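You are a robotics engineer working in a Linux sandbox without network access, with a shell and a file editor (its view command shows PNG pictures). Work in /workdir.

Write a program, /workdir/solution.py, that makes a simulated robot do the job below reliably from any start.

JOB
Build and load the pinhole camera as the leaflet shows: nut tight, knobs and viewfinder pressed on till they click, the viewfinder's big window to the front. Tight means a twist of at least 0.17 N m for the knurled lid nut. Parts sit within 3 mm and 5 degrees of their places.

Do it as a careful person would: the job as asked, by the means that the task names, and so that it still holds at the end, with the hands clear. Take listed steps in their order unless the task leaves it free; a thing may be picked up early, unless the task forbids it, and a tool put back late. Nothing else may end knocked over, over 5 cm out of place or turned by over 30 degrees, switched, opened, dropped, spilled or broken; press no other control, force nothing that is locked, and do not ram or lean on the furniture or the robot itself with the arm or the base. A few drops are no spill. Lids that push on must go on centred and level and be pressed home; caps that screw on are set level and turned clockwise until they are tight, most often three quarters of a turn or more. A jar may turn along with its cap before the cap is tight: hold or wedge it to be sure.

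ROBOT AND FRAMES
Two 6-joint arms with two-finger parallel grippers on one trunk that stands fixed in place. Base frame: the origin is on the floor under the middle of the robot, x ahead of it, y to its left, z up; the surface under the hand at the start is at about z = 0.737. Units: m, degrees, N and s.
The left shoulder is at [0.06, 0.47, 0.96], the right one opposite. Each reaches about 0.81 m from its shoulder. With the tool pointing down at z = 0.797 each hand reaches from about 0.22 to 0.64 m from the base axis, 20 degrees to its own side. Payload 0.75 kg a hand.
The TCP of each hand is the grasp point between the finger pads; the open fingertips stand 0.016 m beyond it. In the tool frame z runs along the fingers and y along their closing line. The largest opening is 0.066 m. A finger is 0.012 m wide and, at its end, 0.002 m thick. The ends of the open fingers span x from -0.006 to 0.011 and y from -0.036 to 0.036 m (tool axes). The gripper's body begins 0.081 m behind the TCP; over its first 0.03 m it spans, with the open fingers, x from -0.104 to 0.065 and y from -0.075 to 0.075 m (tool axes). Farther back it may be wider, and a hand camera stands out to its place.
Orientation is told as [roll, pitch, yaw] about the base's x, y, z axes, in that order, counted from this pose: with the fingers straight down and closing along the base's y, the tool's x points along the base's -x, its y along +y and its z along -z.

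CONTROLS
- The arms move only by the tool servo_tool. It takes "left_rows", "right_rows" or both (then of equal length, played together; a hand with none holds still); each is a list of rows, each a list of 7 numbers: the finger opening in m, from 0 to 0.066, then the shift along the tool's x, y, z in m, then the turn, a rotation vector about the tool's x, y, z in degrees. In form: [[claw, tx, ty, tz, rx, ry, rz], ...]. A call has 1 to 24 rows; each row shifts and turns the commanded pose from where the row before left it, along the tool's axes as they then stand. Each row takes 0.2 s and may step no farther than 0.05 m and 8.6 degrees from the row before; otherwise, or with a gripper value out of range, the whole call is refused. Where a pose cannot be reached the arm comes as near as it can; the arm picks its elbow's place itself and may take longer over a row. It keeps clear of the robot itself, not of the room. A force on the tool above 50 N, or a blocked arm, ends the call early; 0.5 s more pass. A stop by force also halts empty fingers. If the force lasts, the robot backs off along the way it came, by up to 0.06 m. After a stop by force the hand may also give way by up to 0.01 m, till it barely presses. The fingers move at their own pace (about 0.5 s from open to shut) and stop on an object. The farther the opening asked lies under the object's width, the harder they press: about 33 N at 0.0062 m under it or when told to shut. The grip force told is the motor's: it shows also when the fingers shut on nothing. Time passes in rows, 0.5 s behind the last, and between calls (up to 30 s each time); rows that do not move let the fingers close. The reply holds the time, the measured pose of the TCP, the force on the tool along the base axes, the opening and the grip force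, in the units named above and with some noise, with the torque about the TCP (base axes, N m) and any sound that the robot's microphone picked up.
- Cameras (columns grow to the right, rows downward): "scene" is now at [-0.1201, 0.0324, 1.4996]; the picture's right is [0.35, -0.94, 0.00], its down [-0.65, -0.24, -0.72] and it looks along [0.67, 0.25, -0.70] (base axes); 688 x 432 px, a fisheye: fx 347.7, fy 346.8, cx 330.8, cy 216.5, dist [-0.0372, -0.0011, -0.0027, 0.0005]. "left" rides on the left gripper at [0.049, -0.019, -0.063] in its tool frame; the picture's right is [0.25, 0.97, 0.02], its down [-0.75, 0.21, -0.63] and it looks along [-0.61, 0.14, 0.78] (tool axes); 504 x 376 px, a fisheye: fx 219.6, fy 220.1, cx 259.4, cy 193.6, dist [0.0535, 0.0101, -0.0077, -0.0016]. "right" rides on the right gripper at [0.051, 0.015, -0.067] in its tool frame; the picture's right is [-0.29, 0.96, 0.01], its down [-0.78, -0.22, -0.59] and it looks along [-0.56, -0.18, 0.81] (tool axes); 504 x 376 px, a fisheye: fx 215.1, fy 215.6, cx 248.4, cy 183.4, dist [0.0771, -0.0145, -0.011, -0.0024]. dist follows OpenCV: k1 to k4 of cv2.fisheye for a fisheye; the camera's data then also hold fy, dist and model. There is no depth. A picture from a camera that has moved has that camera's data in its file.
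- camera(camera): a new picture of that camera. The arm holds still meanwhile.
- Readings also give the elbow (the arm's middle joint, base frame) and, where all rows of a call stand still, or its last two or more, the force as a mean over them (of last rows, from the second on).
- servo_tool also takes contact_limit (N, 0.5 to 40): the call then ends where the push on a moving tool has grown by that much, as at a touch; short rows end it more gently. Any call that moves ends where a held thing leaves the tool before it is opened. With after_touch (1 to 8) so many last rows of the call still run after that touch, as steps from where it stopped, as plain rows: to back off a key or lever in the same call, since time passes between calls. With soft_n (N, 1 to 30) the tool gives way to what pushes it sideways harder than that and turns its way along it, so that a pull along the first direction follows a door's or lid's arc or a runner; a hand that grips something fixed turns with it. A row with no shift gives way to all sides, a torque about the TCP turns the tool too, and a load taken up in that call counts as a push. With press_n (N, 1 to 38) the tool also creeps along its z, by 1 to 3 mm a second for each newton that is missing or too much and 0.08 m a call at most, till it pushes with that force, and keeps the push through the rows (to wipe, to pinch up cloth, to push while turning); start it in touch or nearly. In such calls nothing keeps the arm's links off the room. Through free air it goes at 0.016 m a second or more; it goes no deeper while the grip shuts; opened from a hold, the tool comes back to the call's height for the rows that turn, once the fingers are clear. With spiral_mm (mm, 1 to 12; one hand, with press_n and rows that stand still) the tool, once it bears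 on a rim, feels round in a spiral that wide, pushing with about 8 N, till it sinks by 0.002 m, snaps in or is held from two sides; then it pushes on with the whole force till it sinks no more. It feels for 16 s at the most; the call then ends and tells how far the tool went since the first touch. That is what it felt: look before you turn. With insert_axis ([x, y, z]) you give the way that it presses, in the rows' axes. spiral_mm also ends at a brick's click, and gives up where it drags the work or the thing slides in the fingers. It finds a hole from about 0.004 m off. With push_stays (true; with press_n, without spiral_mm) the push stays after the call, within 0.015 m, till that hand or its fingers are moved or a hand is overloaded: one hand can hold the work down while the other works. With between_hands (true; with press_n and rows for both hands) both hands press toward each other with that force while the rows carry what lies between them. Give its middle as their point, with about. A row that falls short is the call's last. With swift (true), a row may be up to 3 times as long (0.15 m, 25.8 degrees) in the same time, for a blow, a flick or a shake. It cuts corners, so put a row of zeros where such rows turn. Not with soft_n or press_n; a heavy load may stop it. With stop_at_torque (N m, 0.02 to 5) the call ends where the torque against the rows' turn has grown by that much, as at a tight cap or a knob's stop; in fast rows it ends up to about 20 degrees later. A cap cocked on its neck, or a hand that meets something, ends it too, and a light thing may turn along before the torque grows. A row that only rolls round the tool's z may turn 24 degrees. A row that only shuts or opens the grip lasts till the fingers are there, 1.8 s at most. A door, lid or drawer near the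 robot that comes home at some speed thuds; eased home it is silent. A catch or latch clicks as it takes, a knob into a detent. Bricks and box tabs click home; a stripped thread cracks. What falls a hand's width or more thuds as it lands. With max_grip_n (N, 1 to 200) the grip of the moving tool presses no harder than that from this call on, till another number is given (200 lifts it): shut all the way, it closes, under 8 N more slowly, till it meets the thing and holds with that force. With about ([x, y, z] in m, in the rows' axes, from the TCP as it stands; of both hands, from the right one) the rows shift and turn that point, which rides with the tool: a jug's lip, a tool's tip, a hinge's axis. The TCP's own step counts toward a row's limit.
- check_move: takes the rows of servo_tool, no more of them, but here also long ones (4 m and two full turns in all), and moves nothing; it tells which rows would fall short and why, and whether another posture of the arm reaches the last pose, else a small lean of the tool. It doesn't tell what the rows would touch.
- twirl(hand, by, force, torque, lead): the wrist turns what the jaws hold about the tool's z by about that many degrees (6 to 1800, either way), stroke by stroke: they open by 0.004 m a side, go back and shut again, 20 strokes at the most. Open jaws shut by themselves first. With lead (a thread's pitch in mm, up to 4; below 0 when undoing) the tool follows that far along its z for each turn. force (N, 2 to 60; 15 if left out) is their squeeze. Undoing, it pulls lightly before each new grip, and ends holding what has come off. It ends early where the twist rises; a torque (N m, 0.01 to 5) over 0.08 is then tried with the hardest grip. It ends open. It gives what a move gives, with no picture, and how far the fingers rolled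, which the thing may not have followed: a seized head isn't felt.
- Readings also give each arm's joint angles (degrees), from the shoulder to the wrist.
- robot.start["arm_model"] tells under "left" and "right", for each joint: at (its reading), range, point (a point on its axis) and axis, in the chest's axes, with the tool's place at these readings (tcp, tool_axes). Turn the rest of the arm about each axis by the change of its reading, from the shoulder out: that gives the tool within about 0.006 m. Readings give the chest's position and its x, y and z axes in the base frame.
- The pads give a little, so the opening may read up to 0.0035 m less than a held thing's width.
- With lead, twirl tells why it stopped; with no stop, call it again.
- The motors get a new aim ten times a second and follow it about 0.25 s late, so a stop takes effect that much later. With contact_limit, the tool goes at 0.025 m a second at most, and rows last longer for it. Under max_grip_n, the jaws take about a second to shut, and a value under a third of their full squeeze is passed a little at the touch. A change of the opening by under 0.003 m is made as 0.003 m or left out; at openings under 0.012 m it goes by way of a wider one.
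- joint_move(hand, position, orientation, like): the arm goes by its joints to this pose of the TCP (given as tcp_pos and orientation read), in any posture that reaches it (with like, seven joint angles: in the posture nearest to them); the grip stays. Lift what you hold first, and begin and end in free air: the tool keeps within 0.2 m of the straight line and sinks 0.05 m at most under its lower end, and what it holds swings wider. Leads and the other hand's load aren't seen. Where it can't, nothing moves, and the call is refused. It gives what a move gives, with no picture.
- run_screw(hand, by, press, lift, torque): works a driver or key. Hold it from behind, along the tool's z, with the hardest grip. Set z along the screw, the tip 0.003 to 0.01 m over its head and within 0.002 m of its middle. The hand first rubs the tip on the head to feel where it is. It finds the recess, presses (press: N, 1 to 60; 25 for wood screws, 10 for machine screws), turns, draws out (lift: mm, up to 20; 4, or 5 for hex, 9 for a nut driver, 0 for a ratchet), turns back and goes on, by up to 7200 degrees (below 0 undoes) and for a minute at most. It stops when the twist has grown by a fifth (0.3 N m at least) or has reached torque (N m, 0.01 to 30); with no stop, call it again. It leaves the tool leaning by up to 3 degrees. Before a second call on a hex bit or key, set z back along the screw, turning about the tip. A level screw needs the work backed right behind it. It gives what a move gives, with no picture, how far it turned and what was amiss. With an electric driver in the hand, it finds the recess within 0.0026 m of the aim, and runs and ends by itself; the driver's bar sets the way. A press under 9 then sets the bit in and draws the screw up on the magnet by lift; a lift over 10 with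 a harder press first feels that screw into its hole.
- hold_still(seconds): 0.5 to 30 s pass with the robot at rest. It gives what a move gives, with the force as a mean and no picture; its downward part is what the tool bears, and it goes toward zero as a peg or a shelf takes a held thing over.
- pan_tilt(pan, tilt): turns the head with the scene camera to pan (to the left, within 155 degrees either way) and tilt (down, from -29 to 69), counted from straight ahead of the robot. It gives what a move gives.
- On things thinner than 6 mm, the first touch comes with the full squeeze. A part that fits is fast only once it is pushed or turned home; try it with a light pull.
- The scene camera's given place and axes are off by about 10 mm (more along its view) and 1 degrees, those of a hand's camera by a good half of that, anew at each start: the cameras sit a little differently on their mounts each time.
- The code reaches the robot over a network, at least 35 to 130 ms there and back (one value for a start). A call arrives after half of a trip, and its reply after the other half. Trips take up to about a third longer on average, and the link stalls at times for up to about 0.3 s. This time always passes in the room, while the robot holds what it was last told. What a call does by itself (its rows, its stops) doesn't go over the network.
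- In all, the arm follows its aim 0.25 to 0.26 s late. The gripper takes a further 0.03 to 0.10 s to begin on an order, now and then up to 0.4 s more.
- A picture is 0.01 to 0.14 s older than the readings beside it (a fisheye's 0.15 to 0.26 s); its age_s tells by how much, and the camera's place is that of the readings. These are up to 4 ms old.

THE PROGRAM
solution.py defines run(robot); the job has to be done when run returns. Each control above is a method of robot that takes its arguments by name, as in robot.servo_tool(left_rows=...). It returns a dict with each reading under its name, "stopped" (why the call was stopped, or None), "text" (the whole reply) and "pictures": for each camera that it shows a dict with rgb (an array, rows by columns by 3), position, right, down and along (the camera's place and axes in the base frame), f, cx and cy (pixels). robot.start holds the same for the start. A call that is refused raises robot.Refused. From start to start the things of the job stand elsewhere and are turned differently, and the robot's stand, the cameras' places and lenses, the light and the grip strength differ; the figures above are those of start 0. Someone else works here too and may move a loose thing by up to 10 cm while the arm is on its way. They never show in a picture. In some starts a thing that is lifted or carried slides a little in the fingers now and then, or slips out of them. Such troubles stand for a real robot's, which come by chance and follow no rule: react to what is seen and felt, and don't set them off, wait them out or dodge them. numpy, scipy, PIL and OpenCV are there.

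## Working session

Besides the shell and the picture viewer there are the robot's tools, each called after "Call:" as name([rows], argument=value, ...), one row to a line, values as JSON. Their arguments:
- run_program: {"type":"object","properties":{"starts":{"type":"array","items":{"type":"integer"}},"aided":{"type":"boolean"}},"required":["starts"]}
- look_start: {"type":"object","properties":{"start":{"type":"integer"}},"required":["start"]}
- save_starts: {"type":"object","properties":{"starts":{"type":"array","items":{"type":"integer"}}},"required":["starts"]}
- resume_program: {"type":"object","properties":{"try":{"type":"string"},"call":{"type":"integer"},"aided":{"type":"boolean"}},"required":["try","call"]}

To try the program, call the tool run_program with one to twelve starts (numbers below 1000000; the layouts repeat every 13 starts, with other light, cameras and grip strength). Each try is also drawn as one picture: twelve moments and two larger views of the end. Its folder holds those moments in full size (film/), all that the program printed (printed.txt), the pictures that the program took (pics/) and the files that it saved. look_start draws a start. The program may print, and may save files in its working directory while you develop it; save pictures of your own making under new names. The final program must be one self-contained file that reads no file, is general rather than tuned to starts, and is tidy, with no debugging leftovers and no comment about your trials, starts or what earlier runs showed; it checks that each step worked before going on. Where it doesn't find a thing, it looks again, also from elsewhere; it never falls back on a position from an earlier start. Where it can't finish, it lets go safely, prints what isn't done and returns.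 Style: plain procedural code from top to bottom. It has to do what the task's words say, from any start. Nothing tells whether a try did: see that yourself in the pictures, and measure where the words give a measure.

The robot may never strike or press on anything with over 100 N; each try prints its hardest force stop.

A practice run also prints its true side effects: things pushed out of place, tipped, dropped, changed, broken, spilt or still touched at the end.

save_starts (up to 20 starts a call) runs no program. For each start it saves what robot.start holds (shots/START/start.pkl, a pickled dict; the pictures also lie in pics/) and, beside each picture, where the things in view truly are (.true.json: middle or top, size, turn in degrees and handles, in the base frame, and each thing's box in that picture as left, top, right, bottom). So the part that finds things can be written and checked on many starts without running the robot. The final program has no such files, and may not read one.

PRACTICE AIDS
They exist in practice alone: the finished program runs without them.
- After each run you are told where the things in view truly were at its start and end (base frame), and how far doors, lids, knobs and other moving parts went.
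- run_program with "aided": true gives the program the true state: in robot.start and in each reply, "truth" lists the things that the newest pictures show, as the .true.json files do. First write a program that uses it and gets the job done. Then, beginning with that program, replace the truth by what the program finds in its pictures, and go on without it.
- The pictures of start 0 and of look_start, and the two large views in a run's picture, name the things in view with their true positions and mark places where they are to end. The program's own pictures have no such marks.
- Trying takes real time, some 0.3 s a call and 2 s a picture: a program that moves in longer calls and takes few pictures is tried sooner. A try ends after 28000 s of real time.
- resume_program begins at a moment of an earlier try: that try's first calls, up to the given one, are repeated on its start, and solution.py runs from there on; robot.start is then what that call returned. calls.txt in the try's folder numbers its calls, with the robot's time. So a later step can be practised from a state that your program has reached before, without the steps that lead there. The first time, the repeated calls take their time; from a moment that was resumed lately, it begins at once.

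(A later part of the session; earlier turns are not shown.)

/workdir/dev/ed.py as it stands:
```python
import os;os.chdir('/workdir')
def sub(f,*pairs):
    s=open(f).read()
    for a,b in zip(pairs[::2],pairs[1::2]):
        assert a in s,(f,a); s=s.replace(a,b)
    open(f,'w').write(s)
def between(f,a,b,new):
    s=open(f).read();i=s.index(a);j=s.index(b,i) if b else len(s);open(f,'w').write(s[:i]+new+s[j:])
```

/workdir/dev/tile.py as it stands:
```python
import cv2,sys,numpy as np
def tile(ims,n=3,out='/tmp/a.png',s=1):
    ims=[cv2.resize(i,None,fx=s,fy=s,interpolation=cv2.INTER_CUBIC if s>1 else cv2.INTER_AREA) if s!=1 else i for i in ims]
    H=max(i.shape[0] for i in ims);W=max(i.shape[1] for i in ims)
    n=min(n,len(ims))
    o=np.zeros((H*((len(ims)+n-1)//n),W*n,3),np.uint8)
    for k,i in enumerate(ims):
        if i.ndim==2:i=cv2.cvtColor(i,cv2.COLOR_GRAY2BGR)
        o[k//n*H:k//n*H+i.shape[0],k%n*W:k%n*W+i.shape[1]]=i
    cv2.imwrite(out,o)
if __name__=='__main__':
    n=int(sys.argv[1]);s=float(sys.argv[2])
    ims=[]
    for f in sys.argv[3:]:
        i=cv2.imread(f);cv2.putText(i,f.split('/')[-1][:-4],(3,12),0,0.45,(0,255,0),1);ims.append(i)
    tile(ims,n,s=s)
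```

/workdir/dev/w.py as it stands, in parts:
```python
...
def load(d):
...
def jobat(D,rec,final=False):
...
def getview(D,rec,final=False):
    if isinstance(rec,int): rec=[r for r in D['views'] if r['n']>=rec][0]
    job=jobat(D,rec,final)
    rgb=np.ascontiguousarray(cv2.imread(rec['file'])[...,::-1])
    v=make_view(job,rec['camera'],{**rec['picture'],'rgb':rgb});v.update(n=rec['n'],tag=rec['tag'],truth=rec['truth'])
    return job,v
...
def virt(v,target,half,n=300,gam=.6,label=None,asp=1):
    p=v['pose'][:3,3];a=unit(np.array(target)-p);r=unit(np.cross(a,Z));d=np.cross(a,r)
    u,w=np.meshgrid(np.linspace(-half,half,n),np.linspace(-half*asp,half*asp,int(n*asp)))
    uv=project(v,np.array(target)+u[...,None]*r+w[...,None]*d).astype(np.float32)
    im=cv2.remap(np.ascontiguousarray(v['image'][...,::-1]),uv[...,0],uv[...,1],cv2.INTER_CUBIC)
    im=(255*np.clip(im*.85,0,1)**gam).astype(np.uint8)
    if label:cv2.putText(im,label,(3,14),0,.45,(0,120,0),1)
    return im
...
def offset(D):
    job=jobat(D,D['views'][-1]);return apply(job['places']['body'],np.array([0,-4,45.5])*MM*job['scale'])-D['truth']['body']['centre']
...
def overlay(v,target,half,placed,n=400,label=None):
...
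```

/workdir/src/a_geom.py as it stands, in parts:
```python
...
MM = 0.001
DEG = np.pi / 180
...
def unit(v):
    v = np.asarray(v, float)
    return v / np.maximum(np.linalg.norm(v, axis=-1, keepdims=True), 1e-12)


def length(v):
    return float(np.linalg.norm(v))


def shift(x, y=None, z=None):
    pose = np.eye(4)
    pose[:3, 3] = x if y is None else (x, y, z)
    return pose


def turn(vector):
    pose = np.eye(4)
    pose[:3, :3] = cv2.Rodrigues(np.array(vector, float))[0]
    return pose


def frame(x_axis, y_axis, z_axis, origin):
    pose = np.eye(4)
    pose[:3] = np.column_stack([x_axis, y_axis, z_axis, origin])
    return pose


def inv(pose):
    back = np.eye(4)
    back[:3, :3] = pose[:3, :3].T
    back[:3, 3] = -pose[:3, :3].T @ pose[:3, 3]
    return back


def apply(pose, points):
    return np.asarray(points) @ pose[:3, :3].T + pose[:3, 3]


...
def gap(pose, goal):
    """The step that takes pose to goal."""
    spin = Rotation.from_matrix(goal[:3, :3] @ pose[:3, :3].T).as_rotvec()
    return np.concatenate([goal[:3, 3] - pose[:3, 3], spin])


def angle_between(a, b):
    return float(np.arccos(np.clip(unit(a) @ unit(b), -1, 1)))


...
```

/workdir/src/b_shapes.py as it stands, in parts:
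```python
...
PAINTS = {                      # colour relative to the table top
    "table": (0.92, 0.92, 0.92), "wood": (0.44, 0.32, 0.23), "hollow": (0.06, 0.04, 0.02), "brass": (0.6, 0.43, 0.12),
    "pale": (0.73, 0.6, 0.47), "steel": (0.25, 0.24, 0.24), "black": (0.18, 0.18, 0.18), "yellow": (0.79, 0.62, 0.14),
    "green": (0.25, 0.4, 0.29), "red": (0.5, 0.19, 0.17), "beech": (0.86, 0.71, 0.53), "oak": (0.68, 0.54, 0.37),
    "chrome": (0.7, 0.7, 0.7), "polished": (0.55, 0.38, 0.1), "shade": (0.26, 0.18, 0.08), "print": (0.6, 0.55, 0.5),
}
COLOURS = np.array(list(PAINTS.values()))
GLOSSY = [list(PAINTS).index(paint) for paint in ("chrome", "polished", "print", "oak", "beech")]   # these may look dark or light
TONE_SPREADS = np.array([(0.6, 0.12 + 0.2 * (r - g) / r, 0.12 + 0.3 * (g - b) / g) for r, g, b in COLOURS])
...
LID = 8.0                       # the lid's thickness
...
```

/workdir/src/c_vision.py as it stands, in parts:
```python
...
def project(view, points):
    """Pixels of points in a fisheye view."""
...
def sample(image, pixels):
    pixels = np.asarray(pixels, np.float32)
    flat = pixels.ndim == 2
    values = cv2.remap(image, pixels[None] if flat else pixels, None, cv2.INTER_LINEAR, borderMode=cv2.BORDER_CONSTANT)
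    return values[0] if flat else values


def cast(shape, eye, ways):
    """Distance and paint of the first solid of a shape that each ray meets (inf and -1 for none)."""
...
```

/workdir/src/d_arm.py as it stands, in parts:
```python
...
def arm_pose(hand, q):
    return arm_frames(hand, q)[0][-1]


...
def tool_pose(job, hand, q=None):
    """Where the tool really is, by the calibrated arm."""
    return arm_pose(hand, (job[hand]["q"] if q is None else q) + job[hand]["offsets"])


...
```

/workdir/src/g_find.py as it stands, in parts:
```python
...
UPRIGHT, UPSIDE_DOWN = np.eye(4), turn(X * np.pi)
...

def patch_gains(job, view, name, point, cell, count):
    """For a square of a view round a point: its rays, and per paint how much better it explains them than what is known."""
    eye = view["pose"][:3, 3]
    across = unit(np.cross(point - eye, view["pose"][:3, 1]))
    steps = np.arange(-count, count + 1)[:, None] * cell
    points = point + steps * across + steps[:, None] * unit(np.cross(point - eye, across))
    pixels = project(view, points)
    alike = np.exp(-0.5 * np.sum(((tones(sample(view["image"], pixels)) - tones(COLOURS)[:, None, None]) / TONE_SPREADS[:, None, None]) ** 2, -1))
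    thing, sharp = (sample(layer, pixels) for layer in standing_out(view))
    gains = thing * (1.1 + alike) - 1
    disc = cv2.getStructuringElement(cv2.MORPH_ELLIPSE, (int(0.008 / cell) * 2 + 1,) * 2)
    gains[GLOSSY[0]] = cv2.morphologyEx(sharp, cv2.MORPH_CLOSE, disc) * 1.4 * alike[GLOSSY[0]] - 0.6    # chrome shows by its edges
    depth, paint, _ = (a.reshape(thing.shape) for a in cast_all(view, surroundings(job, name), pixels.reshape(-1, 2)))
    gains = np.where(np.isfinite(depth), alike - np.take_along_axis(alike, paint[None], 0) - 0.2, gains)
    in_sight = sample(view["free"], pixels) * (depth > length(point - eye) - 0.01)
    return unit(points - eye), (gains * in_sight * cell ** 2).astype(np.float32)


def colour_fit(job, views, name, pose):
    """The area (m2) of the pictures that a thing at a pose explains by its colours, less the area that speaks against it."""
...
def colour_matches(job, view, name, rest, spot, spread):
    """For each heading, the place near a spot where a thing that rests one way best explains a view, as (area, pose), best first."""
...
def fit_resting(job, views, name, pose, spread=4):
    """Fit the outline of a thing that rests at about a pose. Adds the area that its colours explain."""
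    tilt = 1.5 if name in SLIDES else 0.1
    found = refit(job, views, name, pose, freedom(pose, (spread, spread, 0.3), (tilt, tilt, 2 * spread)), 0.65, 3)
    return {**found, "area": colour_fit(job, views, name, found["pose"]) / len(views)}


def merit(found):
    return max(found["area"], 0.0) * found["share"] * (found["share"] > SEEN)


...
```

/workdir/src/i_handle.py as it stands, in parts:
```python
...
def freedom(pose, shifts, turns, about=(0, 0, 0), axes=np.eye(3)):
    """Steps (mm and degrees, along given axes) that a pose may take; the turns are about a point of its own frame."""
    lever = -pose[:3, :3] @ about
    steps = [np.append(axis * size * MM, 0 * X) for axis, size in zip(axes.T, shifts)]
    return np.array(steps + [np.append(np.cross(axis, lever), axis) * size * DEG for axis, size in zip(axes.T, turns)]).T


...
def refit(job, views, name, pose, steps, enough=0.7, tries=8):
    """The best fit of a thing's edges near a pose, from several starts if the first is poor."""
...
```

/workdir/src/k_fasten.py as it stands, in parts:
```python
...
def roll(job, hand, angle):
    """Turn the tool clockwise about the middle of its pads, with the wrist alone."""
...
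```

```bash
cd /workdir && ./n 027_14 387 440 lies; echo; ./n 027_17 391 460 lies; echo; ./n 027_22 1050 1092 lies; ./n 027_22 1200 1220 lies; echo; ./n 027_20 1570 1605 'lies|survey'; cat src/e_look.py | sed -n 1,110p
```

```text
387 spot [495 173] 66.1 ('plate', 0.96, 1390, -0.0)
387 survey [] []
387 fetch plate left 4.17 2.59
391 place plate 0.936 410 [0.1 -0.3 -1.9] [1.6 -2.3 0.9]
396 down -0.216 [0 0.1]
398 closed plate 0 29.9 [1 -2.1 4.5]
401 forget plate None
422 place slide holder 0.763 287 [-0.6 0 -0.1] [-0.6 -0.9 0.1]
422 holder moved [-0.8 -0.1 0.1 -0.7 -0.9 -0.1]
422 nests slide holder ['plate'] [0 0]
424 spot [495 170] 65.9 ('plate', 0.96, 1381, -0.0)
424 survey [] []
424 fetch plate left 3.68 3.53
428 place plate 0.942 482 [0.5 -0.1 -2.2] [-1.7 -0.6 -0.9]
432 down -0.283 [-0.3 0.7]
434 closed plate 0 29.9 [0.8 -0.1 3.6]
437 forget plate None

391 spot [489 287] 62.2 ('plate', 0.97, 1111, -0.0)
391 survey [] ['WRONG nut 12 mm 0 deg']
391 fetch plate left 4.34 2.72
396 place plate 0.894 483 [0.4 0.2 -0.6] [0.6 -0.6 -0.5]
404 down -0.0731 [0.9 0.3]
406 closed plate 0 31.7 [-1.4 0.6 3]
409 fetch plate left 4.48 1.88
413 place plate 0.159 484 [0.7 1.1 -2] [0.2 -0.8 0.2]
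413 forget plate None
436 place slide holder 0.683 315 [0.1 -0.2 -0.1] [0.8 0.1 0.3]
436 holder moved [0.2 0.2 -0.5 0.8 -0.1 0.3]
436 nests slide holder ['plate'] [0 0]
438 spot [483 305] 67.5 ('plate', 0.96, 1121, -0.0)
438 survey [] ['WRONG nut 12 mm 0 deg']
438 fetch plate left 3.56 2.49
442 place plate 0.895 484 [0.5 0.3 -1.1] [0.4 -0.5 -0.7]
445 down 0.583 [0.9 0.3]
447 closed plate 0 31.7 [-1.2 -0.1 2.6]
450 fetch plate left 3.66 1.82
454 place plate 0.223 484 [-1.4 1.7 -2] [0.2 -1 0]
454 forget plate None

1051 place knob holder 0.971 298 [0 -0.1 -0.4] [0 0.5 -0.1]
1051 holder moved [-1.8 -1.1 -1.5 0 0.6 1.3]
1051 nests knob holder ['knob'] [0]
1054 spot [369 47] 30.7 None
1055 spot [822 -49] 11.6 None
1057 spot [366 44] 32.2 None
1058 spot [822 -49] 11.6 None
1060 spot [366 47] 31.5 None
1061 spot [822 -49] 11.6 None
1061 survey ['knob'] []
1081 place knob holder 0.972 299 [-0.1 0 0.2] [0 0.2 0]
1081 holder moved [-0.5 0.6 0.8 0 0.2 0]
1081 nests knob holder ['knob'] [0]
1084 spot [369 47] 32 None
1085 spot [849 -43] 15.6 None
1087 spot [369 47] 30.4 None
1088 spot [849 -43] 15.6 None
1090 spot [369 47] 30.7 None
1091 spot [849 -43] 15.6 None
1091 survey ['knob'] []
1204 place knob holder 0.966 312 [0 0 0] [-0.2 0 -0.1]
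1204 holder moved [-0.2 1.2 -0.2 -0.2 -0.1 0]
1204 nests knob holder ['knob' 'second knob'] [0 0 0 0]
1207 spot [369 47] 33.5 None
1210 spot [423 -121] 37.8 ('knob', 0.79, 284, -1.0)
1211 spot [831 -46] 27 None
1213 spot [366 47] 30.6 None
1214 spot [831 -46] 27 None
1216 spot [366 47] 31 None
1217 spot [831 -46] 27 None
1217 survey ['second knob'] []

1572 spot [579 176] 88.8 ('finder', 0.49, 430, 0.0)
1574 forget finder None
1594 spot [552 179] 98.6 None
1596 spot [456 389] 21.8 None
1600 spot [792 -136] 21.2 ('finder', 0.51, 281, 1.0)
1602 way round finder 0
1604 forget finder None
# ---------------------------------------------------------------- taking pictures

OPEN = 0.066
FINGER_TIP = np.array([(-1.3, 0, 15.4), (8.5, 0, 15.4), (8.5, 2.0, 15.4), (-1.3, 2.0, 15.4)]) * MM   # y from the pad outwards
FINGER_ROOT = np.array([(-28.4, 7.6, -60), (23.7, 7.6, -60), (23.7, 35.2, -60), (-28.4, 35.2, -60)]) * MM
KNUCKLE = np.array([(-30, 7, -110), (30, 36, -34)]) * MM
FINGER_EDGES = np.array([((-1.9, 0.17, 13.69), (-21.23, 5.58, -40)), ((0.2, 0, 15.45), (7.0, 0, 15.45)),
                         ((8.73, 2.5, 14.29), (15.65, 17.57, -20))]) * MM
WORK_AREA = np.array([(0.24, -0.62), (0.86, 0.62)])


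def pixel_grid(image, step=1):
    return np.dstack(np.meshgrid(np.arange(0, image.shape[1], step), np.arange(0, image.shape[0], step)))


def in_work_area(points):
    return np.all((points[..., :2] > WORK_AREA[0]) & (points[..., :2] < WORK_AREA[1]), -1)


def finger_depth(view, mount, width):
    """How far away a hand's fingers are at each pixel (inf beside them), for a camera at a pose in the tool's frame."""
    ways = rays({**view, "pose": mount}, pixel_grid(view["rgb"], 2) + 0.5).astype(np.float32)
    depth = np.full(ways.shape[:2], np.inf)
    wedge = [(unit(np.cross(FINGER_ROOT[k] - FINGER_ROOT[k - 1], FINGER_TIP[k] - FINGER_ROOT[k])), FINGER_TIP[k]) for k in range(4)]
    wedge += [(Z, FINGER_TIP[0]), (-Z, FINGER_ROOT[0])]
    knuckle = [(sign * axis, corner) for sign, corner in zip((-1, 1), KNUCKLE) for axis in (X, Y, Z)]
    knuckle[-1] = (unit((1, 0, 0.62)), np.array([16, 0, -20]) * MM)
    knuckle.append((unit((-1, 0, 1.1)), np.array([16, 0, -20]) * MM))
    for side in ((1, 1, 1), (1, -1, 1)):
        eye = mount[:3, 3] * side - Y * width / 2
        for faces in (wedge, knuckle):
            near, far = np.full(depth.shape, 6 * MM), np.full(depth.shape, 1.0)
            for normal, point in faces:
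                speed = ways @ (normal * side) + 1e-9
                meets = ((point - eye) @ normal + 0.3 * MM) / speed
                near, far = np.where(speed < 0, np.maximum(near, meets), near), np.where(speed > 0, np.minimum(far, meets), far)
            depth = np.where(near < far, np.minimum(near, depth), depth)
    return ndimage.minimum_filter(np.kron(depth, np.ones((2, 2))), 3)[:len(view["rgb"]), :view["rgb"].shape[1]]


def make_view(job, camera, picture):
    """A picture with its camera's best known pose, in colours relative to the table, and its usable pixels."""
    view = {key: picture[key] for key in ("f", "fy", "cx", "cy", "dist", "rgb")}
    axes = Rotation.from_matrix(np.column_stack([picture["right"], picture["down"], picture["along"]])).as_matrix()
    view.update(camera=camera, table=job["table"], pose=frame(*axes.T, picture["position"]))
    rgb = view["rgb"].astype(np.float32)
    free = np.zeros(rgb.shape[:2], bool)
    free[2:-2, 2:-2] = True
    free &= np.linalg.norm(pixel_grid(rgb) - np.array(rgb.shape[1::-1]) / 2, axis=2) < rgb.shape[1] / 2 - 5
    view["fingers"] = np.full(free.shape, np.inf)
    if camera in HANDS:
        arm = job[camera]
        view.update(q=arm["q"], width=arm["width"])
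        if arm["fingers_seen"]:
            view["pose"] = tool_pose(job, camera) @ arm["mount"]
            free &= np.isinf(finger_depth(view, arm["mount"], arm["width"]))
            view["fingers"] = finger_depth(view, inv(tool_pose(job, OTHER[camera])) @ view["pose"], job[OTHER[camera]]["width"])
    table = in_work_area(on_level(view, pixel_grid(rgb, 4), job["table"])) & free[::4, ::4]
    colours = rgb[::4, ::4][table if table.sum() > 300 else free[::4, ::4]]
    brightness = colours.min(1)
    white = np.median(colours[brightness >= 0.8 * np.percentile(brightness, 93)], 0)
    view.update(image=rgb / np.maximum(white, 10), free=free.astype(np.float32))
    return view


def snap(job, camera):
    return make_view(job, camera, job["robot"].camera(camera=camera)["pictures"][camera])


# ---------------------------------------------------------------- calibration

def fit_fingers(view, mount):
    """The hand camera's pose on the tool, from the outline of the open fingers. Also gives the share found."""
    counts = (40, 8, 40)
    points = np.vstack([np.linspace(a, b, n) for (a, b), n in zip(FINGER_EDGES, counts)]) + Y * view["width"] / 2
    along = np.repeat(unit(FINGER_EDGES[:, 1] - FINGER_EDGES[:, 0]), counts, axis=0)
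    inside = np.tile((0, view["width"] / 2 + 6 * MM, -5 * MM), (len(points), 1))
    points, along, inside = (np.vstack([a, a * (1, -1, 1)]) for a in (points, along, inside))
    spread = np.array([8 * MM, 8 * MM, 14 * MM, 0.4 * DEG, 0.4 * DEG, 0.4 * DEG])

    def seen_from(change):
        return {**view, "pose": mount @ moved(np.eye(4), change * spread)}

    def pixels_and_normals(change):
        trial = seen_from(change)
        pixels = project(trial, points)
        normals = unit(project(trial, points + 1e-4 * along) - pixels)[:, ::-1] * (1, -1)
        return pixels, normals * np.sign(np.sum((pixels - project(trial, inside)) * normals, 1))[:, None]

    results = []
    for guess in np.random.default_rng(0).normal(size=(80, 3)) * np.linspace(0, 1.3, 80)[:, None]:
        change = np.append(guess, np.zeros(3))
        for reach in (40, 25, 12, 6, 3):
            pixels, normals = pixels_and_normals(change)
            place, strength = edge_peaks(view, pixels, normals, np.full((len(points), 3), 1.6), reach)
            pick = np.argmax(strength * np.exp(-(place / reach) ** 2), 1)
            place, strength = (a[np.arange(len(points)), pick] for a in (place, strength))
            goal = pixels + normals * place[:, None]
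            change = least_squares(lambda c: np.append(np.sum((project(seen_from(c), points) - goal) * normals, 1) * strength, c / 2),
                                   change, loss="soft_l1", f_scale=reach / 8, max_nfev=10).x
        results.append((float(np.mean((np.abs(place) < 0.7) & (strength > 0.2))), seen_from(change)["pose"]))
        if results[-1][0] > 0.68:
            break
    return max(results, key=lambda result: result[0])


def note_body(job, view, found):
    """Keep a sighting of the body for the calibration."""
    to_camera = np.kron(np.eye(2), view["pose"][:3, :3].T)
    seen = inv(view["pose"]) @ found["pose"]
```

```bash
cd /workdir && cat > /tmp/t.py <<'EOF'
exec(open('/workdir/dev/w.py').read())
ims=[]
for run,n,p,half in (('027_22',1054,(359,44,761),.04),('027_22',1057,(359,44,761),.04),('027_16',541,(373,164,762),.07),('027_17',575,(528,456,757),.08),
   ('027_20',262,(535,162,780),.09),('027_20',455,(471,339,760),.09),('027_20',680,(443,249,753),.09),('027_20',1594,(475,205,754),.08)):
    D=load(run);p=np.array(p)*MM+offset(D)*(1,1,1)
    recs=[r for r in D['views'] if abs(r['n']-n)<(1 if run=='027_22' else 14) and r['camera']!='scene']
    best=None
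    for r in recs:
        job=jobat(D,r);c=r['camera'];P=tool_pose(job,c)@job[c]['mount'];q=apply(inv(P),p);d=length(q)+(1 if q[2]<.75*length(q) else 0)
        if best is None or d<best[0]:best=(d,r)
    job,v=getview(D,best[1]);ims.append(virt(v,p,half,280,label='%s %d'%(run,v['n'])))
tile(ims,4)
EOF
python3 /tmp/t.py
```

```text
(no output)
```

View /tmp/a.png

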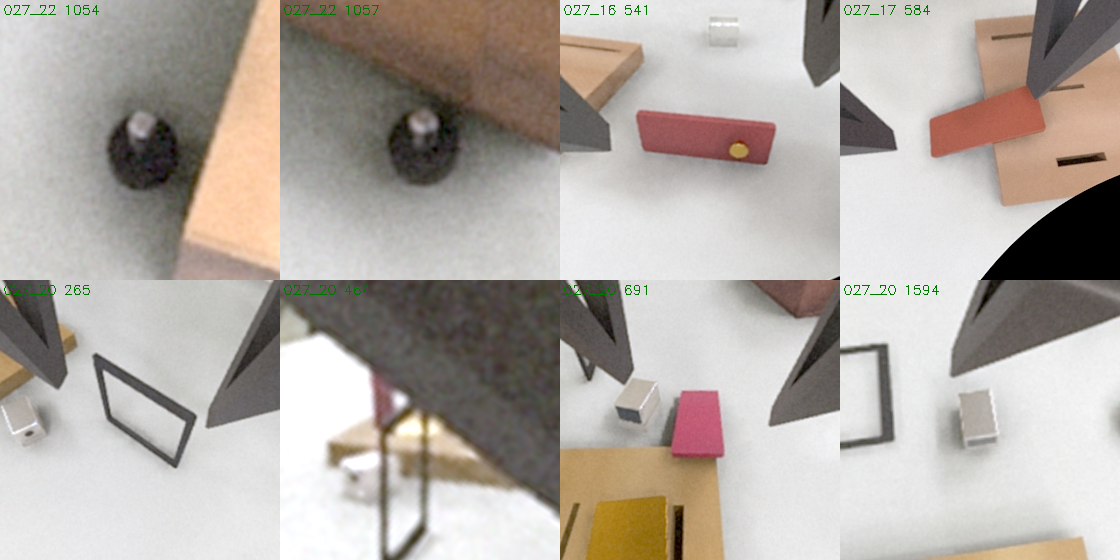

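```bash
cd /workdir && cp -r src /tmp/src_027 && cat >> src/g_find.py <<'EOF'


def surface_points(shape):
    """Points spread evenly over a shape's faces (counted from its middle), their outward directions and their paints."""
    grid, found = np.mgrid[-1:1:90j, -1:1:90j].reshape(2, -1).T * shape["radius"], []
    for out in np.vstack([np.eye(3), -np.eye(3)]):
        ways = unit(grid @ np.array([np.roll(out, 1), np.roll(out, 2)]) - 10 * out)
        depth, paint = cast(shape, shape["middle"] + 10 * out, ways)
        found.append(np.column_stack([10 * out + ways * depth[:, None], 0 * ways + out, paint])[paint >= 0])
    found = np.random.default_rng(0).permutation(np.vstack(found))[:300]
    return found[:, :3], found[:, 3:6], found[:, 6].astype(int)


def turned_over(job, name, pose, axis):
    """A thing's pose after half a turn about one of its own axes through its middle."""
    middle = job["shapes"][name]["middle"] * (1, 0, 1) if name != "lid" else job["scale"] * LID / 2 * MM * Z
    return pose @ shift(middle) @ turn(axis * np.pi) @ shift(-middle)


def likely_poses(job, views, name, spot, spread):
    """Poses near a spot, at any tilt and height, at which a thing best explains the colours of several views."""
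    shape, dice = job["shapes"][name], job["dice"]
    points, normals, paints = surface_points(shape)
    cell = (spread + shape["radius"] + 0.02) / 100
    patches = [(view["pose"][:3, 3], *patch_gains(job, view, name, spot, cell, 100)) for view in views]
    places, turns, broods = spot + dice.uniform((-1, -1, -0.3), (1, 1, 0.7), (8000, 3)) * spread, Rotation.random(8000, dice), 8000
    for blur, keep in zip(shape["radius"] * np.geomspace(0.2, 0.015, 16), np.geomspace(150, 8, 16).astype(int)):
        axes = turns.as_matrix().transpose(0, 2, 1)
        spots, facings, scores = points @ axes, normals @ axes, 0
        places[:, 2] = np.maximum(places[:, 2], job["table"] - 2 * MM - spots[..., 2].min(1))
        for eye, ways, gains in patches:
            seen = (spots + places[:, None] - eye) @ unit([ways[-1, 100] - ways[0, 100], ways[100, -1] - ways[100, 0], ways[100, 100]]).T
            cells = np.clip(seen[..., :2] / seen[..., 2:] * length(spot - eye) / cell + 100.5, 0, 200).astype(int)
            soft = ndimage.gaussian_filter(ndimage.maximum_filter(gains, (1, *[int(blur / cell) + 1] * 2)), (0, blur / cell / 2, blur / cell / 2))
            scores += np.sum(soft[paints, cells[..., 0], cells[..., 1]] * np.maximum(facings @ unit(eye - places)[..., None], 0)[..., 0], 1)
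        best = np.arange(broods) * (len(scores) // broods) + scores.reshape(broods, -1).argmax(1)
        best = best[np.argsort(-scores[best])[:keep]]
        poses = [frame(*axes[k], places[k]) @ shift(-shape["middle"]) for k in best]
        steps = dice.normal(size=(20 * keep, 6)) * blur * (np.arange(20 * keep) % 20 > 0)[:, None]
        places, turns, broods = places[best.repeat(20)] + steps[:, :3], Rotation.from_rotvec(1.5 * steps[:, 3:] / shape["radius"]) * turns[best.repeat(20)], keep
    return poses


def recognise_fallen(job, views, names, spot, spread):
    """Which of some things shows near a spot in several views, however it lies or leans, and at what pose. None if none does."""
    fits = []
    for name in names:
        for pose in likely_poses(job, views, name, spot, spread):
            for start in (turned_over(job, name, pose, axis) for axis in (0 * X, X, Y, Z)[:4 if name in ("shutter", "lid") else 1]):
                found = refit(job, views, name, start, freedom(start, (3, 3, 3), (6, 6, 6), job["shapes"][name]["middle"]), 0.65, 2)
                fits.append({**found, "name": name, "area": colour_fit(job, views, name, found["pose"]) / len(views)})
    best = max(fits, key=merit)
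    return best if merit(best) > 80 * MM ** 2 and best["share"] > 0.55 else None
EOF
cat > dev/fallen.py <<'EOF'
exec(open('/workdir/dev/w.py').read())
def close_views(D,p,a,b,most=2):
    c=[]
    for r in D['views']:
        if a<=r['n']<=b and r['camera']!='scene':
            j=r['job'];h=r['camera'];P=arm_pose(h,j[h]['q']+j[h]['offsets'])@j[h]['mount'];q=apply(inv(P),p)
            T=apply(inv(arm_pose(h,j[h]['q']+j[h]['offsets'])),p)-j[h]['mount'][:3,3]
            if angle_between(T,np.array([0,0,.06])-j[h]['mount'][:3,3])<.4 and length(q)>.13:c.append((length(q),r,unit(P[:3,3]-p)))
    out=[]
    for d,r,w in sorted(c,key=lambda x:x[0]):
        if all(angle_between(w,o[2])>25*DEG for o in out):out.append((d,r,w))
    return [o[1] for o in out[:most]]
CASES=(('027_22','knob',1030,1170,(359,44,761)),('027_16','shutter',515,651,(373,164,762)),('027_17','shutter',550,590,(528,456,757)),
   ('027_20','mask',231,396,(535,162,780)),('027_20','plate',411,612,(471,339,760)),('027_20','shutter',628,695,(443,249,753)),('027_20','finder',1550,1658,(475,205,754)),
   ('027_20','knob',1287,1414,(461,-55,752)),('027_17','lid',952,979,(417,114,749)),('027_14','film',660,746,(645,28,751)),('027_17','mask',230,325,(677,309,747)),('027_14','plate',363,395,(495,172,740)))
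if __name__=='__main__':
  ims=[]
  for run,name,a,b,p in [CASES[int(k)] for k in sys.argv[1:]] or CASES:
    D=load(run);p=np.array(p)*MM+offset(D)
    recs=close_views(D,p,a,b);jv=[getview(D,r) for r in recs];job=jv[0][0];views=[x[1] for x in jv];job['places'].pop(name,None)
    spot=np.append(p[:2]+(.012,-.008),job['table']+8*MM);t=time.time()
    f=recognise_fallen(job,views,[name],spot,.045)
    print(run,name,[(v['n'],round(length(v['pose'][:3,3]-p),2)) for v in views],f and ('%.2f %d'%(f['share'],f['area']*1e6),(apply(f['pose'],job['shapes'][name]['middle'])-p)/MM,round(angle_between(f['pose'][:3,2],Z)/DEG)),'%.0fs'%(time.time()-t))
    ims.append(overlay(views[0],p,1.3*job['shapes'][name]['radius'],[(job['shapes'][name],f['pose'],[])] if f else [],200,run+name))
  tile(ims,6)
EOF
python3 dev/fallen.py
```

```text
027_22 knob [(1054, 0.18), (1128, 0.18)] None 2s
027_16 shutter [(649, 0.13), (647, 0.14)] ('0.97 1095', array([ 6.43, -0.94, -1.59]), 90) 3s
027_17 shutter [(579, 0.14), (581, 0.14)] ('0.75 949', array([11.08,  2.7 , -5.6 ]), 113) 3s
027_20 mask [(265, 0.16), (349, 0.17)] ('0.97 990', array([ 1.57,  0.79, -1.  ]), 90) 2s
027_20 plate [(435, 0.18), (583, 0.19)] ('0.97 109', array([ 1.38,  1.12, -0.27]), 90) 2s
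027_20 shutter [(694, 0.14), (691, 0.16)] ('0.81 145', array([ 0.74,  0.88, -0.4 ]), 75) 3s
027_20 finder [(1656, 0.14), (1654, 0.16)] ('0.61 415', array([ 2.77,  4.69, -0.9 ]), 15) 2s
027_20 knob [(1382, 0.19), (1304, 0.34)] ('0.85 273', array([-0.99,  1.43,  0.89]), 67) 2s
027_17 lid [(975, 0.22), (962, 0.29)] ('0.88 9138', array([13.14,  0.13, -1.99]), 176) 3s
027_14 film [(746, 0.19)] ('0.85 593', array([ 0.73, -2.21, -4.79]), 88) 1s
027_17 mask [(325, 0.2), (281, 0.46)] ('0.96 1190', array([13.39,  1.98, -7.11]), 89) 2s
027_14 plate [(387, 0.21), (367, 0.38)] ('0.97 1200', array([ 1.07, -1.  , -2.59]), 89) 2s
```

View /tmp/a.png

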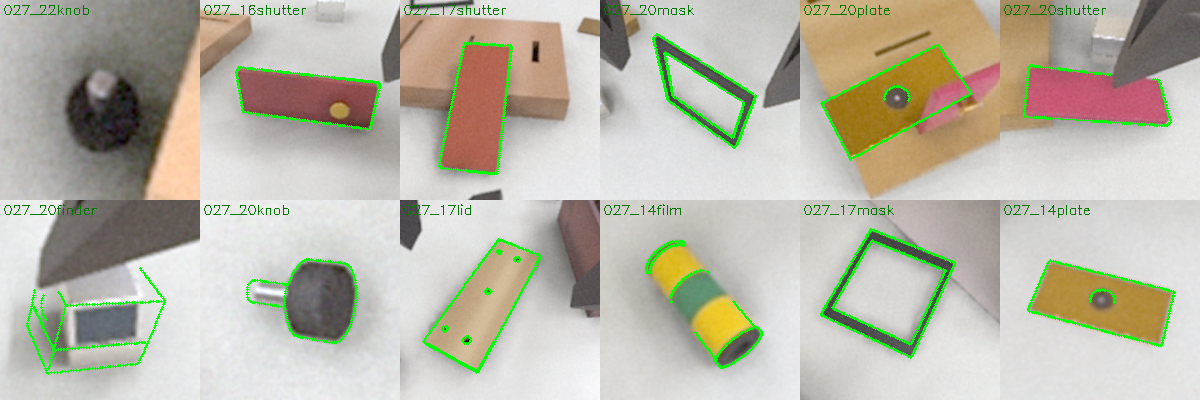

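```bash
cd /workdir && cat > /tmp/t.py <<'EOF'
__name__='x';exec(open('/workdir/dev/fallen.py').read())
D=load('027_22');p=np.array((359,44,761))*MM+offset(D);ims=[]
for n in (1054,1057,1060,1128):
    job,v=getview(D,n);sh=job['shapes']['knob']
    P=shift(p)@UPSIDE_DOWN@shift(-sh['middle'])
    f=fit_resting(job,[v],'knob',P);m=colour_matches(job,v,'knob',UPSIDE_DOWN,p,.03)[0]
    print(n,'%.2f %d'%(f['share'],f['area']*1e6),gap(P,f['pose'])[:3]/MM,'| colour',round(m[0]*1e6),gap(P,m[1])[:3]/MM)
    w,g=patch_gains(job,v,'knob',p,.0004,100);g=g[list(PAINTS).index('black')]/.0004**2
    ims+= [cv2.cvtColor(((g+1.2)*100).clip(0,255).astype(np.uint8),8)[:200,:200].copy(),(sample(v['image'],project(v,v['pose'][:3,3]+w))[:200,:200,::-1].clip(0,1)*255).astype(np.uint8).copy()]
    print(sample(v['image'],project(v,p[None]+[[0,0.007,-.004],[0,.02,-.012],[0,-.02,-.012]])).ravel())
tile(ims,4)
EOF
python3 /tmp/t.py
```

```text
1054 0.77 142 [-0.78 -0.16 -0.33] | colour 202 [  1.93 -21.49  -0.07]
[0.07 0.06 0.07 0.57 0.56 0.54 0.29 0.27 0.21]
1057 0.71 151 [-1.63 -0.07 -0.17] | colour 202 [  5.51 -20.07  -0.07]
[0.09 0.08 0.1  0.57 0.57 0.55 0.25 0.24 0.21]
1060 0.70 144 [-1.72 -0.18 -0.04] | colour 206 [  2.14 -25.16  -0.07]
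[0.11 0.09 0.07 0.58 0.57 0.55 0.28 0.25 0.22]
1128 0.68 116 [-1.77  0.14 -0.15] | colour 182 [-10.45  15.66  -0.07]
[0.07 0.05 0.08 0.58 0.57 0.56 0.29 0.29 0.25]
```

View /tmp/a.png

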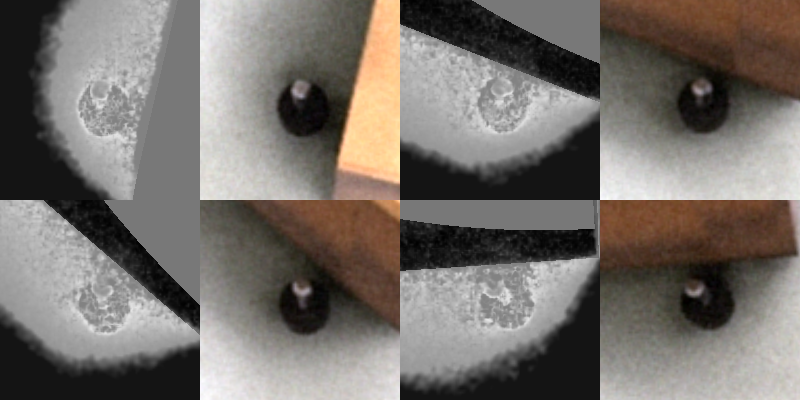

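```bash
cd /workdir && cat dev/t_rec.py | head -30; python3 - <<'EOF'
exec(open('/workdir/dev/ed.py').read())
sub('src/g_find.py','''    disc = cv2.getStructuringElement(cv2.MORPH_ELLIPSE, (int(0.008 / cell) * 2 + 1,) * 2)
    gains[GLOSSY[0]] = cv2.morphologyEx(sharp, cv2.MORPH_CLOSE, disc) * 1.4 * alike[GLOSSY[0]] - 0.6    # chrome shows by its edges
''','''    gains[CHROME] = filled_in(sharp, 0.008 / cell) * 1.4 * alike[CHROME] - 0.6                  # chrome shows by its edges
    light = sample(view["image"], pixels).mean(2) + 0.02
    gains[BLACK] = np.minimum(gains[BLACK], 2.6 - 3.3 * light / filled_in(light, 0.02 / cell))   # a wide shade is not black
''','''def patch_gains(''','''def filled_in(image, radius):
    """An image with its dark patches of up to a radius (in pixels) filled."""
    return cv2.morphologyEx(image, cv2.MORPH_CLOSE, cv2.getStructuringElement(cv2.MORPH_ELLIPSE, (int(radius) * 2 + 1,) * 2))


def patch_gains(''')
sub('src/b_shapes.py','''GLOSSY = [''','''BLACK, CHROME = (list(PAINTS).index(paint) for paint in ("black", "chrome"))
GLOSSY = [''')
EOF
python3 /tmp/t.py | grep colour; python3 dev/fallen.py 0 3 7 10
```

```text
exec(open('/workdir/dev/w.py').read())
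G=pickle.load(open('/workdir/dev/G.pkl','rb'));rng=np.random.default_rng(0)
S={};good=bad=0;t0=time.time()
for run in RUNS[int(sys.argv[1])::2]:
    D=load(run);P,s=G[run];t=D['truth']['leaflet'];w,d,h=t['size']
    L=shift(t['centre'])@turn(Z*t['yaw']*DEG)@shift(0,-d/2,-h/2)@LEAFLET_LEAN
    for rec in D['views']:
        n={'plate':'slide holder'}.get(rec['tag'],rec['tag'])
        if n not in RESTS or n in SLIDES or n=='body' or (n in KNOBS and P[n][2,2]>0): continue
        job,v=getview(D,rec,True);job['places']={'body':P['body'],'leaflet':L};job['leaflet']=(0,0,0,w);set_scale(job,s)
        if n not in NESTS: job['places'].update({k:P[k] for k in (*NESTS,*SLIDES)})
        c=apply(P[n],job['shapes'][n]['middle'])
        if sample(v['free'],project(v,c[None]))[0]<1 or (run,n) in [('013_0','knob holder'),('013_2','finder'),('013_9','finder'),('013_0','nut')]: continue
        r=recognise(job,v,[k for k in RESTS if k not in('body','second knob')],c+rng.normal(0,.005,3),.025)
        f=r;r=f and (f['name'],f['pose'])
        e=None if r is None else gap(P[n],r[1])/UNITS
        ok=r is not None and r[0]==n.replace('second ','') and length(e[:3])<8 and (length(e[3:5])<5 or n in KNOBS) and (n in ROUND or abs(e[5])<8 or (('holder' in n or n=='finder') and abs(e[5])>172))
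        good+=ok;bad+=not ok
        if not ok: print(run,rec['n'],n,r and r[0],None if e is None else e.round(),f and '%.2f %.0f'%(f['share'],f['area']*1e6))
        else: S.setdefault(n,[]).append((f['share']*100,f['area']*1e6))
print(good,bad,(time.time()-t0)/(good+bad))
for n in S: print(n,np.percentile(S[n],[0,20,50],axis=0).round().T.tolist())
1054 0.77 141 [-0.78 -0.16 -0.33] | colour 196 [  0.85 -22.05  -0.07]
1057 0.71 148 [-1.63 -0.07 -0.17] | colour 159 [-0.71  0.93 -0.07]
1060 0.70 143 [-1.72 -0.18 -0.04] | colour 153 [-0.99  0.62 -0.07]
1128 0.68 114 [-1.77  0.14 -0.15] | colour 123 [-1.19 -0.34 -0.07]
027_22 knob [(1054, 0.18), (1128, 0.18)] ('0.62 154', array([ -1.16,  -6.66, -11.13]), 60) 2s
027_20 mask [(265, 0.16), (349, 0.17)] ('0.97 989', array([ 1.57,  0.79, -1.  ]), 90) 2s
027_20 knob [(1382, 0.19), (1304, 0.34)] ('0.85 271', array([-1.01,  1.44,  1.  ]), 67) 2s
027_17 mask [(325, 0.2), (281, 0.46)] ('0.96 1186', array([13.39,  1.98, -7.1 ]), 91) 2s
```

```bash
cd /workdir && cat src/j_seat.py; ./n 027_17 875 912
```

```text
# ---------------------------------------------------------------- guiding a held part into its seat

def body_in(job, view):
    """The body's pose as one view shows it, or None."""
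    body = job["places"]["body"]
    found = refit(job, [view], "body", body, freedom(body, (3, 3, 2), (0.5, 0.5, 2), TOP * MM * Z))
    return found["pose"] if found["share"] > SEEN and found["count"] * found["share"] > 70 else None


def against_body(job, hand, views):
    """Place the body by some views, and shift each view so that it agrees with that place. Needs two views that show it.

    If none of two or more does, the body is taken as missing."""
    before = job["places"]["body"]
    seen = [(view, body) for view in views if view for body in [body_in(job, view)] if body is not None]
    if not seen and sum(view is not None for view in views) > 1:
        forget(job, "body")
    if len(seen) < 2:
        return []
    weights = [10 if view["camera"] == hand else 1 for view, _ in seen]
    job["places"]["body"] = moved(before, np.average([gap(before, body) for _, body in seen], 0, weights))
    return [{**view, "pose": job["places"]["body"] @ inv(body) @ view["pose"]} for view, body in seen]


def sight(job, hand, point):
    """Measure how the held part lies against the body, in two pictures that the other hand takes from different sides."""
    arm, other = job[hand], OTHER[hand]
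    outward = heading(point - SHOULDER[other])
    now = heading(point - apply(tool_pose(job, other), job[other]["mount"][:3, 3]))
    bearings = sorted((outward + SIDE[other] * side * DEG for side in (-10, 70)), key=lambda bearing: abs(wrap(bearing - now)))
    views = [snap(job, hand)] if arm["width"] > 0.012 else []
    views += [look_at(job, other, point, 0.15, 30 * DEG, bearing, (), 0.016) for bearing in bearings]
    views = against_body(job, hand, views)
    if not views:
        note("  sight: too few views")
        return False
    tool = tool_pose(job, hand)
    pose = tool @ arm["held"]
    steps = freedom(pose, (2, 2, 2), (2.5, 3, 1), apply(inv(arm["held"]), PAD), tool[:3, :3])
    fits = [refit(job, views, arm["holds"], pose, share * steps, 0.65, tries) for share, tries in ((0.3, 1), (1, 16))]
    found = max(fits, key=lambda fit: fit["share"] - 0.004 * length(np.linalg.solve(steps, gap(pose, fit["pose"]))) ** 2)
    note("  sight", len(views), found["share"], gap(arm["held"], inv(tool) @ found["pose"]) / UNITS)
    if found["share"] > SEEN:
        arm["held"] = inv(tool) @ found["pose"]
    return found["share"] > SEEN


def tool_for(job, hand, seat, height):
    """The tool pose that holds the part at a height over its seat."""
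    return job["places"]["body"] @ shift(height * Z) @ seat @ inv(job[hand]["held"])


def rub(job, hand, goal, point, spread, depth, tries=10):
    """Bear lightly on what is under a point of the tool and rub about till it has sunk by a depth. Gives whether it has."""
    sink(job, hand, landing(job, hand, goal, point)[0] + depth + 2.3 * MM)
    for attempt in range(tries + 1):
        height, miss, slopes = landing(job, hand, goal, point)
        note("   rub", height / MM, (miss / UNITS)[[0, 1, 5]], job[hand]["torques"][1])
        if height < -depth or attempt == tries:
            return height < -depth
        step = wrist_step(slopes, miss + job["dice"].uniform(-1.7, 1.7, 6) * spread * (1 + attempt / 10) * (1, 1, 0, 0, 0, 20))
        step += np.sign(step) * job["dice"].uniform(0.1 * DEG, 0.35 * DEG, 6)
        step[1] = -(height + depth + 2.3 * MM + 0.2 * MM * attempt) / slopes[2, 1]
        drive(job, hand, [job[hand]["q"] + step], joints=step != 0, free=False)


def feel_in(job, hand, goal, point, spread):
    """Land the held part on the mouth of its seat a few times till it drops in. Gives whether it did.

    A reel swivels in the fingers when its foot is dragged, so it is rubbed less and landed more often."""
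    landings, rubs = (5, 2) if job[hand]["holds"] in REELS else (3, 8)
    for number in range(landings):
        aim = moved(goal, job["dice"].normal(size=6) * spread * min(0.4 + number, 2) * (1, 1, 0, 0, 0, 5))
        settle(job, hand, aim, point, 0.5 * MM, 6 * MM, 3 * MM, 12)
        note("   hover", landing(job, hand, goal, point)[0] / MM, landing(job, hand, goal, point)[1] / UNITS)
        if rub(job, hand, aim, point, spread, 2.2 * MM, rubs):
            return True
        sink(job, hand, landing(job, hand, goal, point)[0] - 6 * MM)
    return False


def off_seat(job, hand, seat):
    """The step from its seat to where the held part is, in the body's axes."""
    return gap(seat, inv(job["places"]["body"]) @ tool_pose(job, hand) @ job[hand]["held"])


def clicked(job):
    return any(word in sound for sound in job["sounds"] for word in ("snap", "click"))


def enter(job, hand, seat):
    """Carry the held part to its seat, or lift it out of that, and get its foot in. Gives whether it is seen or heard to be in."""
    arm, name = job[hand], job[hand]["holds"]
    entries = np.array(SEATS[name][1]) * job["scale"] * MM
    mouth = apply(job["places"]["body"], seat[:3, 3] + (entries[0] + 0.008) * Z)
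    job["sounds"] = []
    for attempt in range(4):
        off = off_seat(job, hand, seat)
        if length(off[:2]) < 0.015:
            rise(job, hand, entries[0] + 0.012 - off[2])
        make_way(job, hand)
        if not travel(job, hand, angles_for(job, hand, tool_for(job, hand, seat, entries[0] + 0.014), 5 * DEG)) or not still_holds(job, hand):
            break
        settle(job, hand, tool_for(job, hand, seat, entries[0]), arm["held"][:3, 3], 3 * MM, 11 * MM, 4 * MM)
        if sight(job, hand, mouth):
            settle(job, hand, tool_for(job, hand, seat, entries[0]), arm["held"][:3, 3], 2 * MM, 10 * MM, 4 * MM)
            if all(feel_in(job, hand, tool_for(job, hand, seat, entry), arm["held"][:3, 3], (0.3 + 0.2 * attempt) * MM) for entry in entries):
                sink(job, hand, off_seat(job, hand, seat)[2] - entries[-1] + 7 * MM)
                if name in PRESSED_ON and clicked(job) or seen_in(job, hand, seat, mouth, entries[-1]):
                    return True
        if "body" not in job["places"]:
            break
    return False


def seen_in(job, hand, seat, mouth, entry):
    """Whether a new look shows the held part in line with its seat and well below the height at which it enters."""
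    sight(job, hand, mouth)
    if "body" not in job["places"] or not still_holds(job, hand):
        return False
    off = off_seat(job, hand, seat)
    note("  entered", off / UNITS, entry / MM)
    return length(off[:2]) < 4 * MM and length(off[3:5]) < 6 * DEG and off[2] < entry - min(3.5 * MM, 0.3 * entry)


def lower(job, hand, seat, height):
    """Slide the held part down to a height over its seat, rubbing where it sticks. Gives whether it got there."""
    start = off_seat(job, hand, seat)[2]
    for level in np.linspace(start, height, int(abs(start - height) / 0.011) + 2)[1:]:
        glide(job, hand, tool_for(job, hand, seat, level), 0.003, free=False)
        note("  lower", level / MM, off_seat(job, hand, seat) / UNITS, job[hand]["torques"][1])
        if off_seat(job, hand, seat)[2] > level + 5 * MM:
            if not rub(job, hand, tool_for(job, hand, seat, level + 5 * MM), job[hand]["held"][:3, 3], 0.5 * MM, 0):
                return False
    return True


def tamp(job, hand, name, tool):
    """Push a part that was let go in its seat down with the fingertips. Gives by how much its top is felt to be too high."""
    top = np.array(SEATS[name][0]) * job["scale"] * MM + job["shapes"][name]["high"] * Z
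    aside = 16 * MM * np.sign(apply(inv(job["places"]["body"]), SHOULDER[hand])[0]) * X * (name == "mask")
    goal = shift(apply(job["places"]["body"], top + aside + 2 * MM * Z) - apply(tool, PAD)) @ tool
    goal = shift(5 * MM * np.sin(lean_of(tool)) * Z) @ goal
    set_claw(job, hand, 0 if name in SLIDES else 0.014)
    for _ in range(2):
        glide(job, hand, shift(8 * MM * Z) @ goal, 0.004, free=False)
        settle(job, hand, goal, PAD, MM, 7 * MM, 4 * MM, 6)
        rub(job, hand, goal, PAD, MM, 0)
        proud = landing(job, hand, goal, PAD)[0]
        rise(job, hand, 0.035)
        if proud <= 0:
            break
    set_claw(job, hand, OPEN)
    return proud


def drop_in(job, hand, seat, drop):
    """Lower a slide or a reel that has entered, let it go just over its seat and see that it is down."""
    arm, name = job[hand], job[hand]["holds"]
    if not lower(job, hand, seat, drop + 2 * MM):
        return False
    tool = tool_for(job, hand, seat, drop)
    if name in REELS:
        settle(job, hand, tool, apply(arm["held"], job["shapes"][name]["high"] * Z), 0.5 * MM, MM, 2 * MM)
    let_go(job, hand, 0.04 - 0.5 * drop)
    update_place(job, [snap(job, hand)], "body")
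    proud = tamp(job, hand, name, tool)
    if proud > 0:
        job["places"][name] = job["places"]["body"] @ shift((proud + 2 * MM) * Z) @ seat
    return proud <= 0


def lay_on(job, hand, seat, height):
    """Let a part that has entered down to less than a height over its seat, and leave it there."""
    if not rub(job, hand, tool_for(job, hand, seat, height), job[hand]["held"][:3, 3], 0.5 * MM, 0):
        return False
    let_go(job, hand)
    return True


UNITS = np.repeat([MM, DEG], 3)
875 meeting 0.818 [2.4 -0.8 1.2 -0.7 -0.2 0.7] [56.6 10.8 97.3 0.7 39 -9.5] [38.6 30.9 62.9 51.5 83 -39.7]
879 reach [1 0.7 0.2 0.3 0 0]
880 reach [1 0.1 0.2 0 -0.1 0.2]
882 closed spool 23.6 26.5 [-0.5 0.5 0.3]
884 seat spool left True 0.012
897 sight 3 0.785 [3.1 0.9 1 -0.8 3 0]
899 hover 7.2 [0.1 0.2 0 0.5 0.1 -0.2]
900 rub -2.19 [0 0.2 -0.2] -2.32
901 rub -10.9 [1.4 -5.8 0.8] -1.76
908 sight 3 0.769 [8.5 2.8 -0.2 -2.3 7.6 0]
908 entered [0 1.4 65.2 1.7 -5.4 -1.7] 69.8
911 lower 55 [0 1.4 65.2 1.7 -5.4 -1.7] 2.07
912 rub -15.5 [-0.9 -1.4 1.6] -2.32
912 lower 44.7 [-5.3 0.7 44.5 1.5 -3.9 -1.7] -2.32
912 lower 34.5 [-5.3 0.7 44.5 1.5 -3.9 -1.7] -2.32
```

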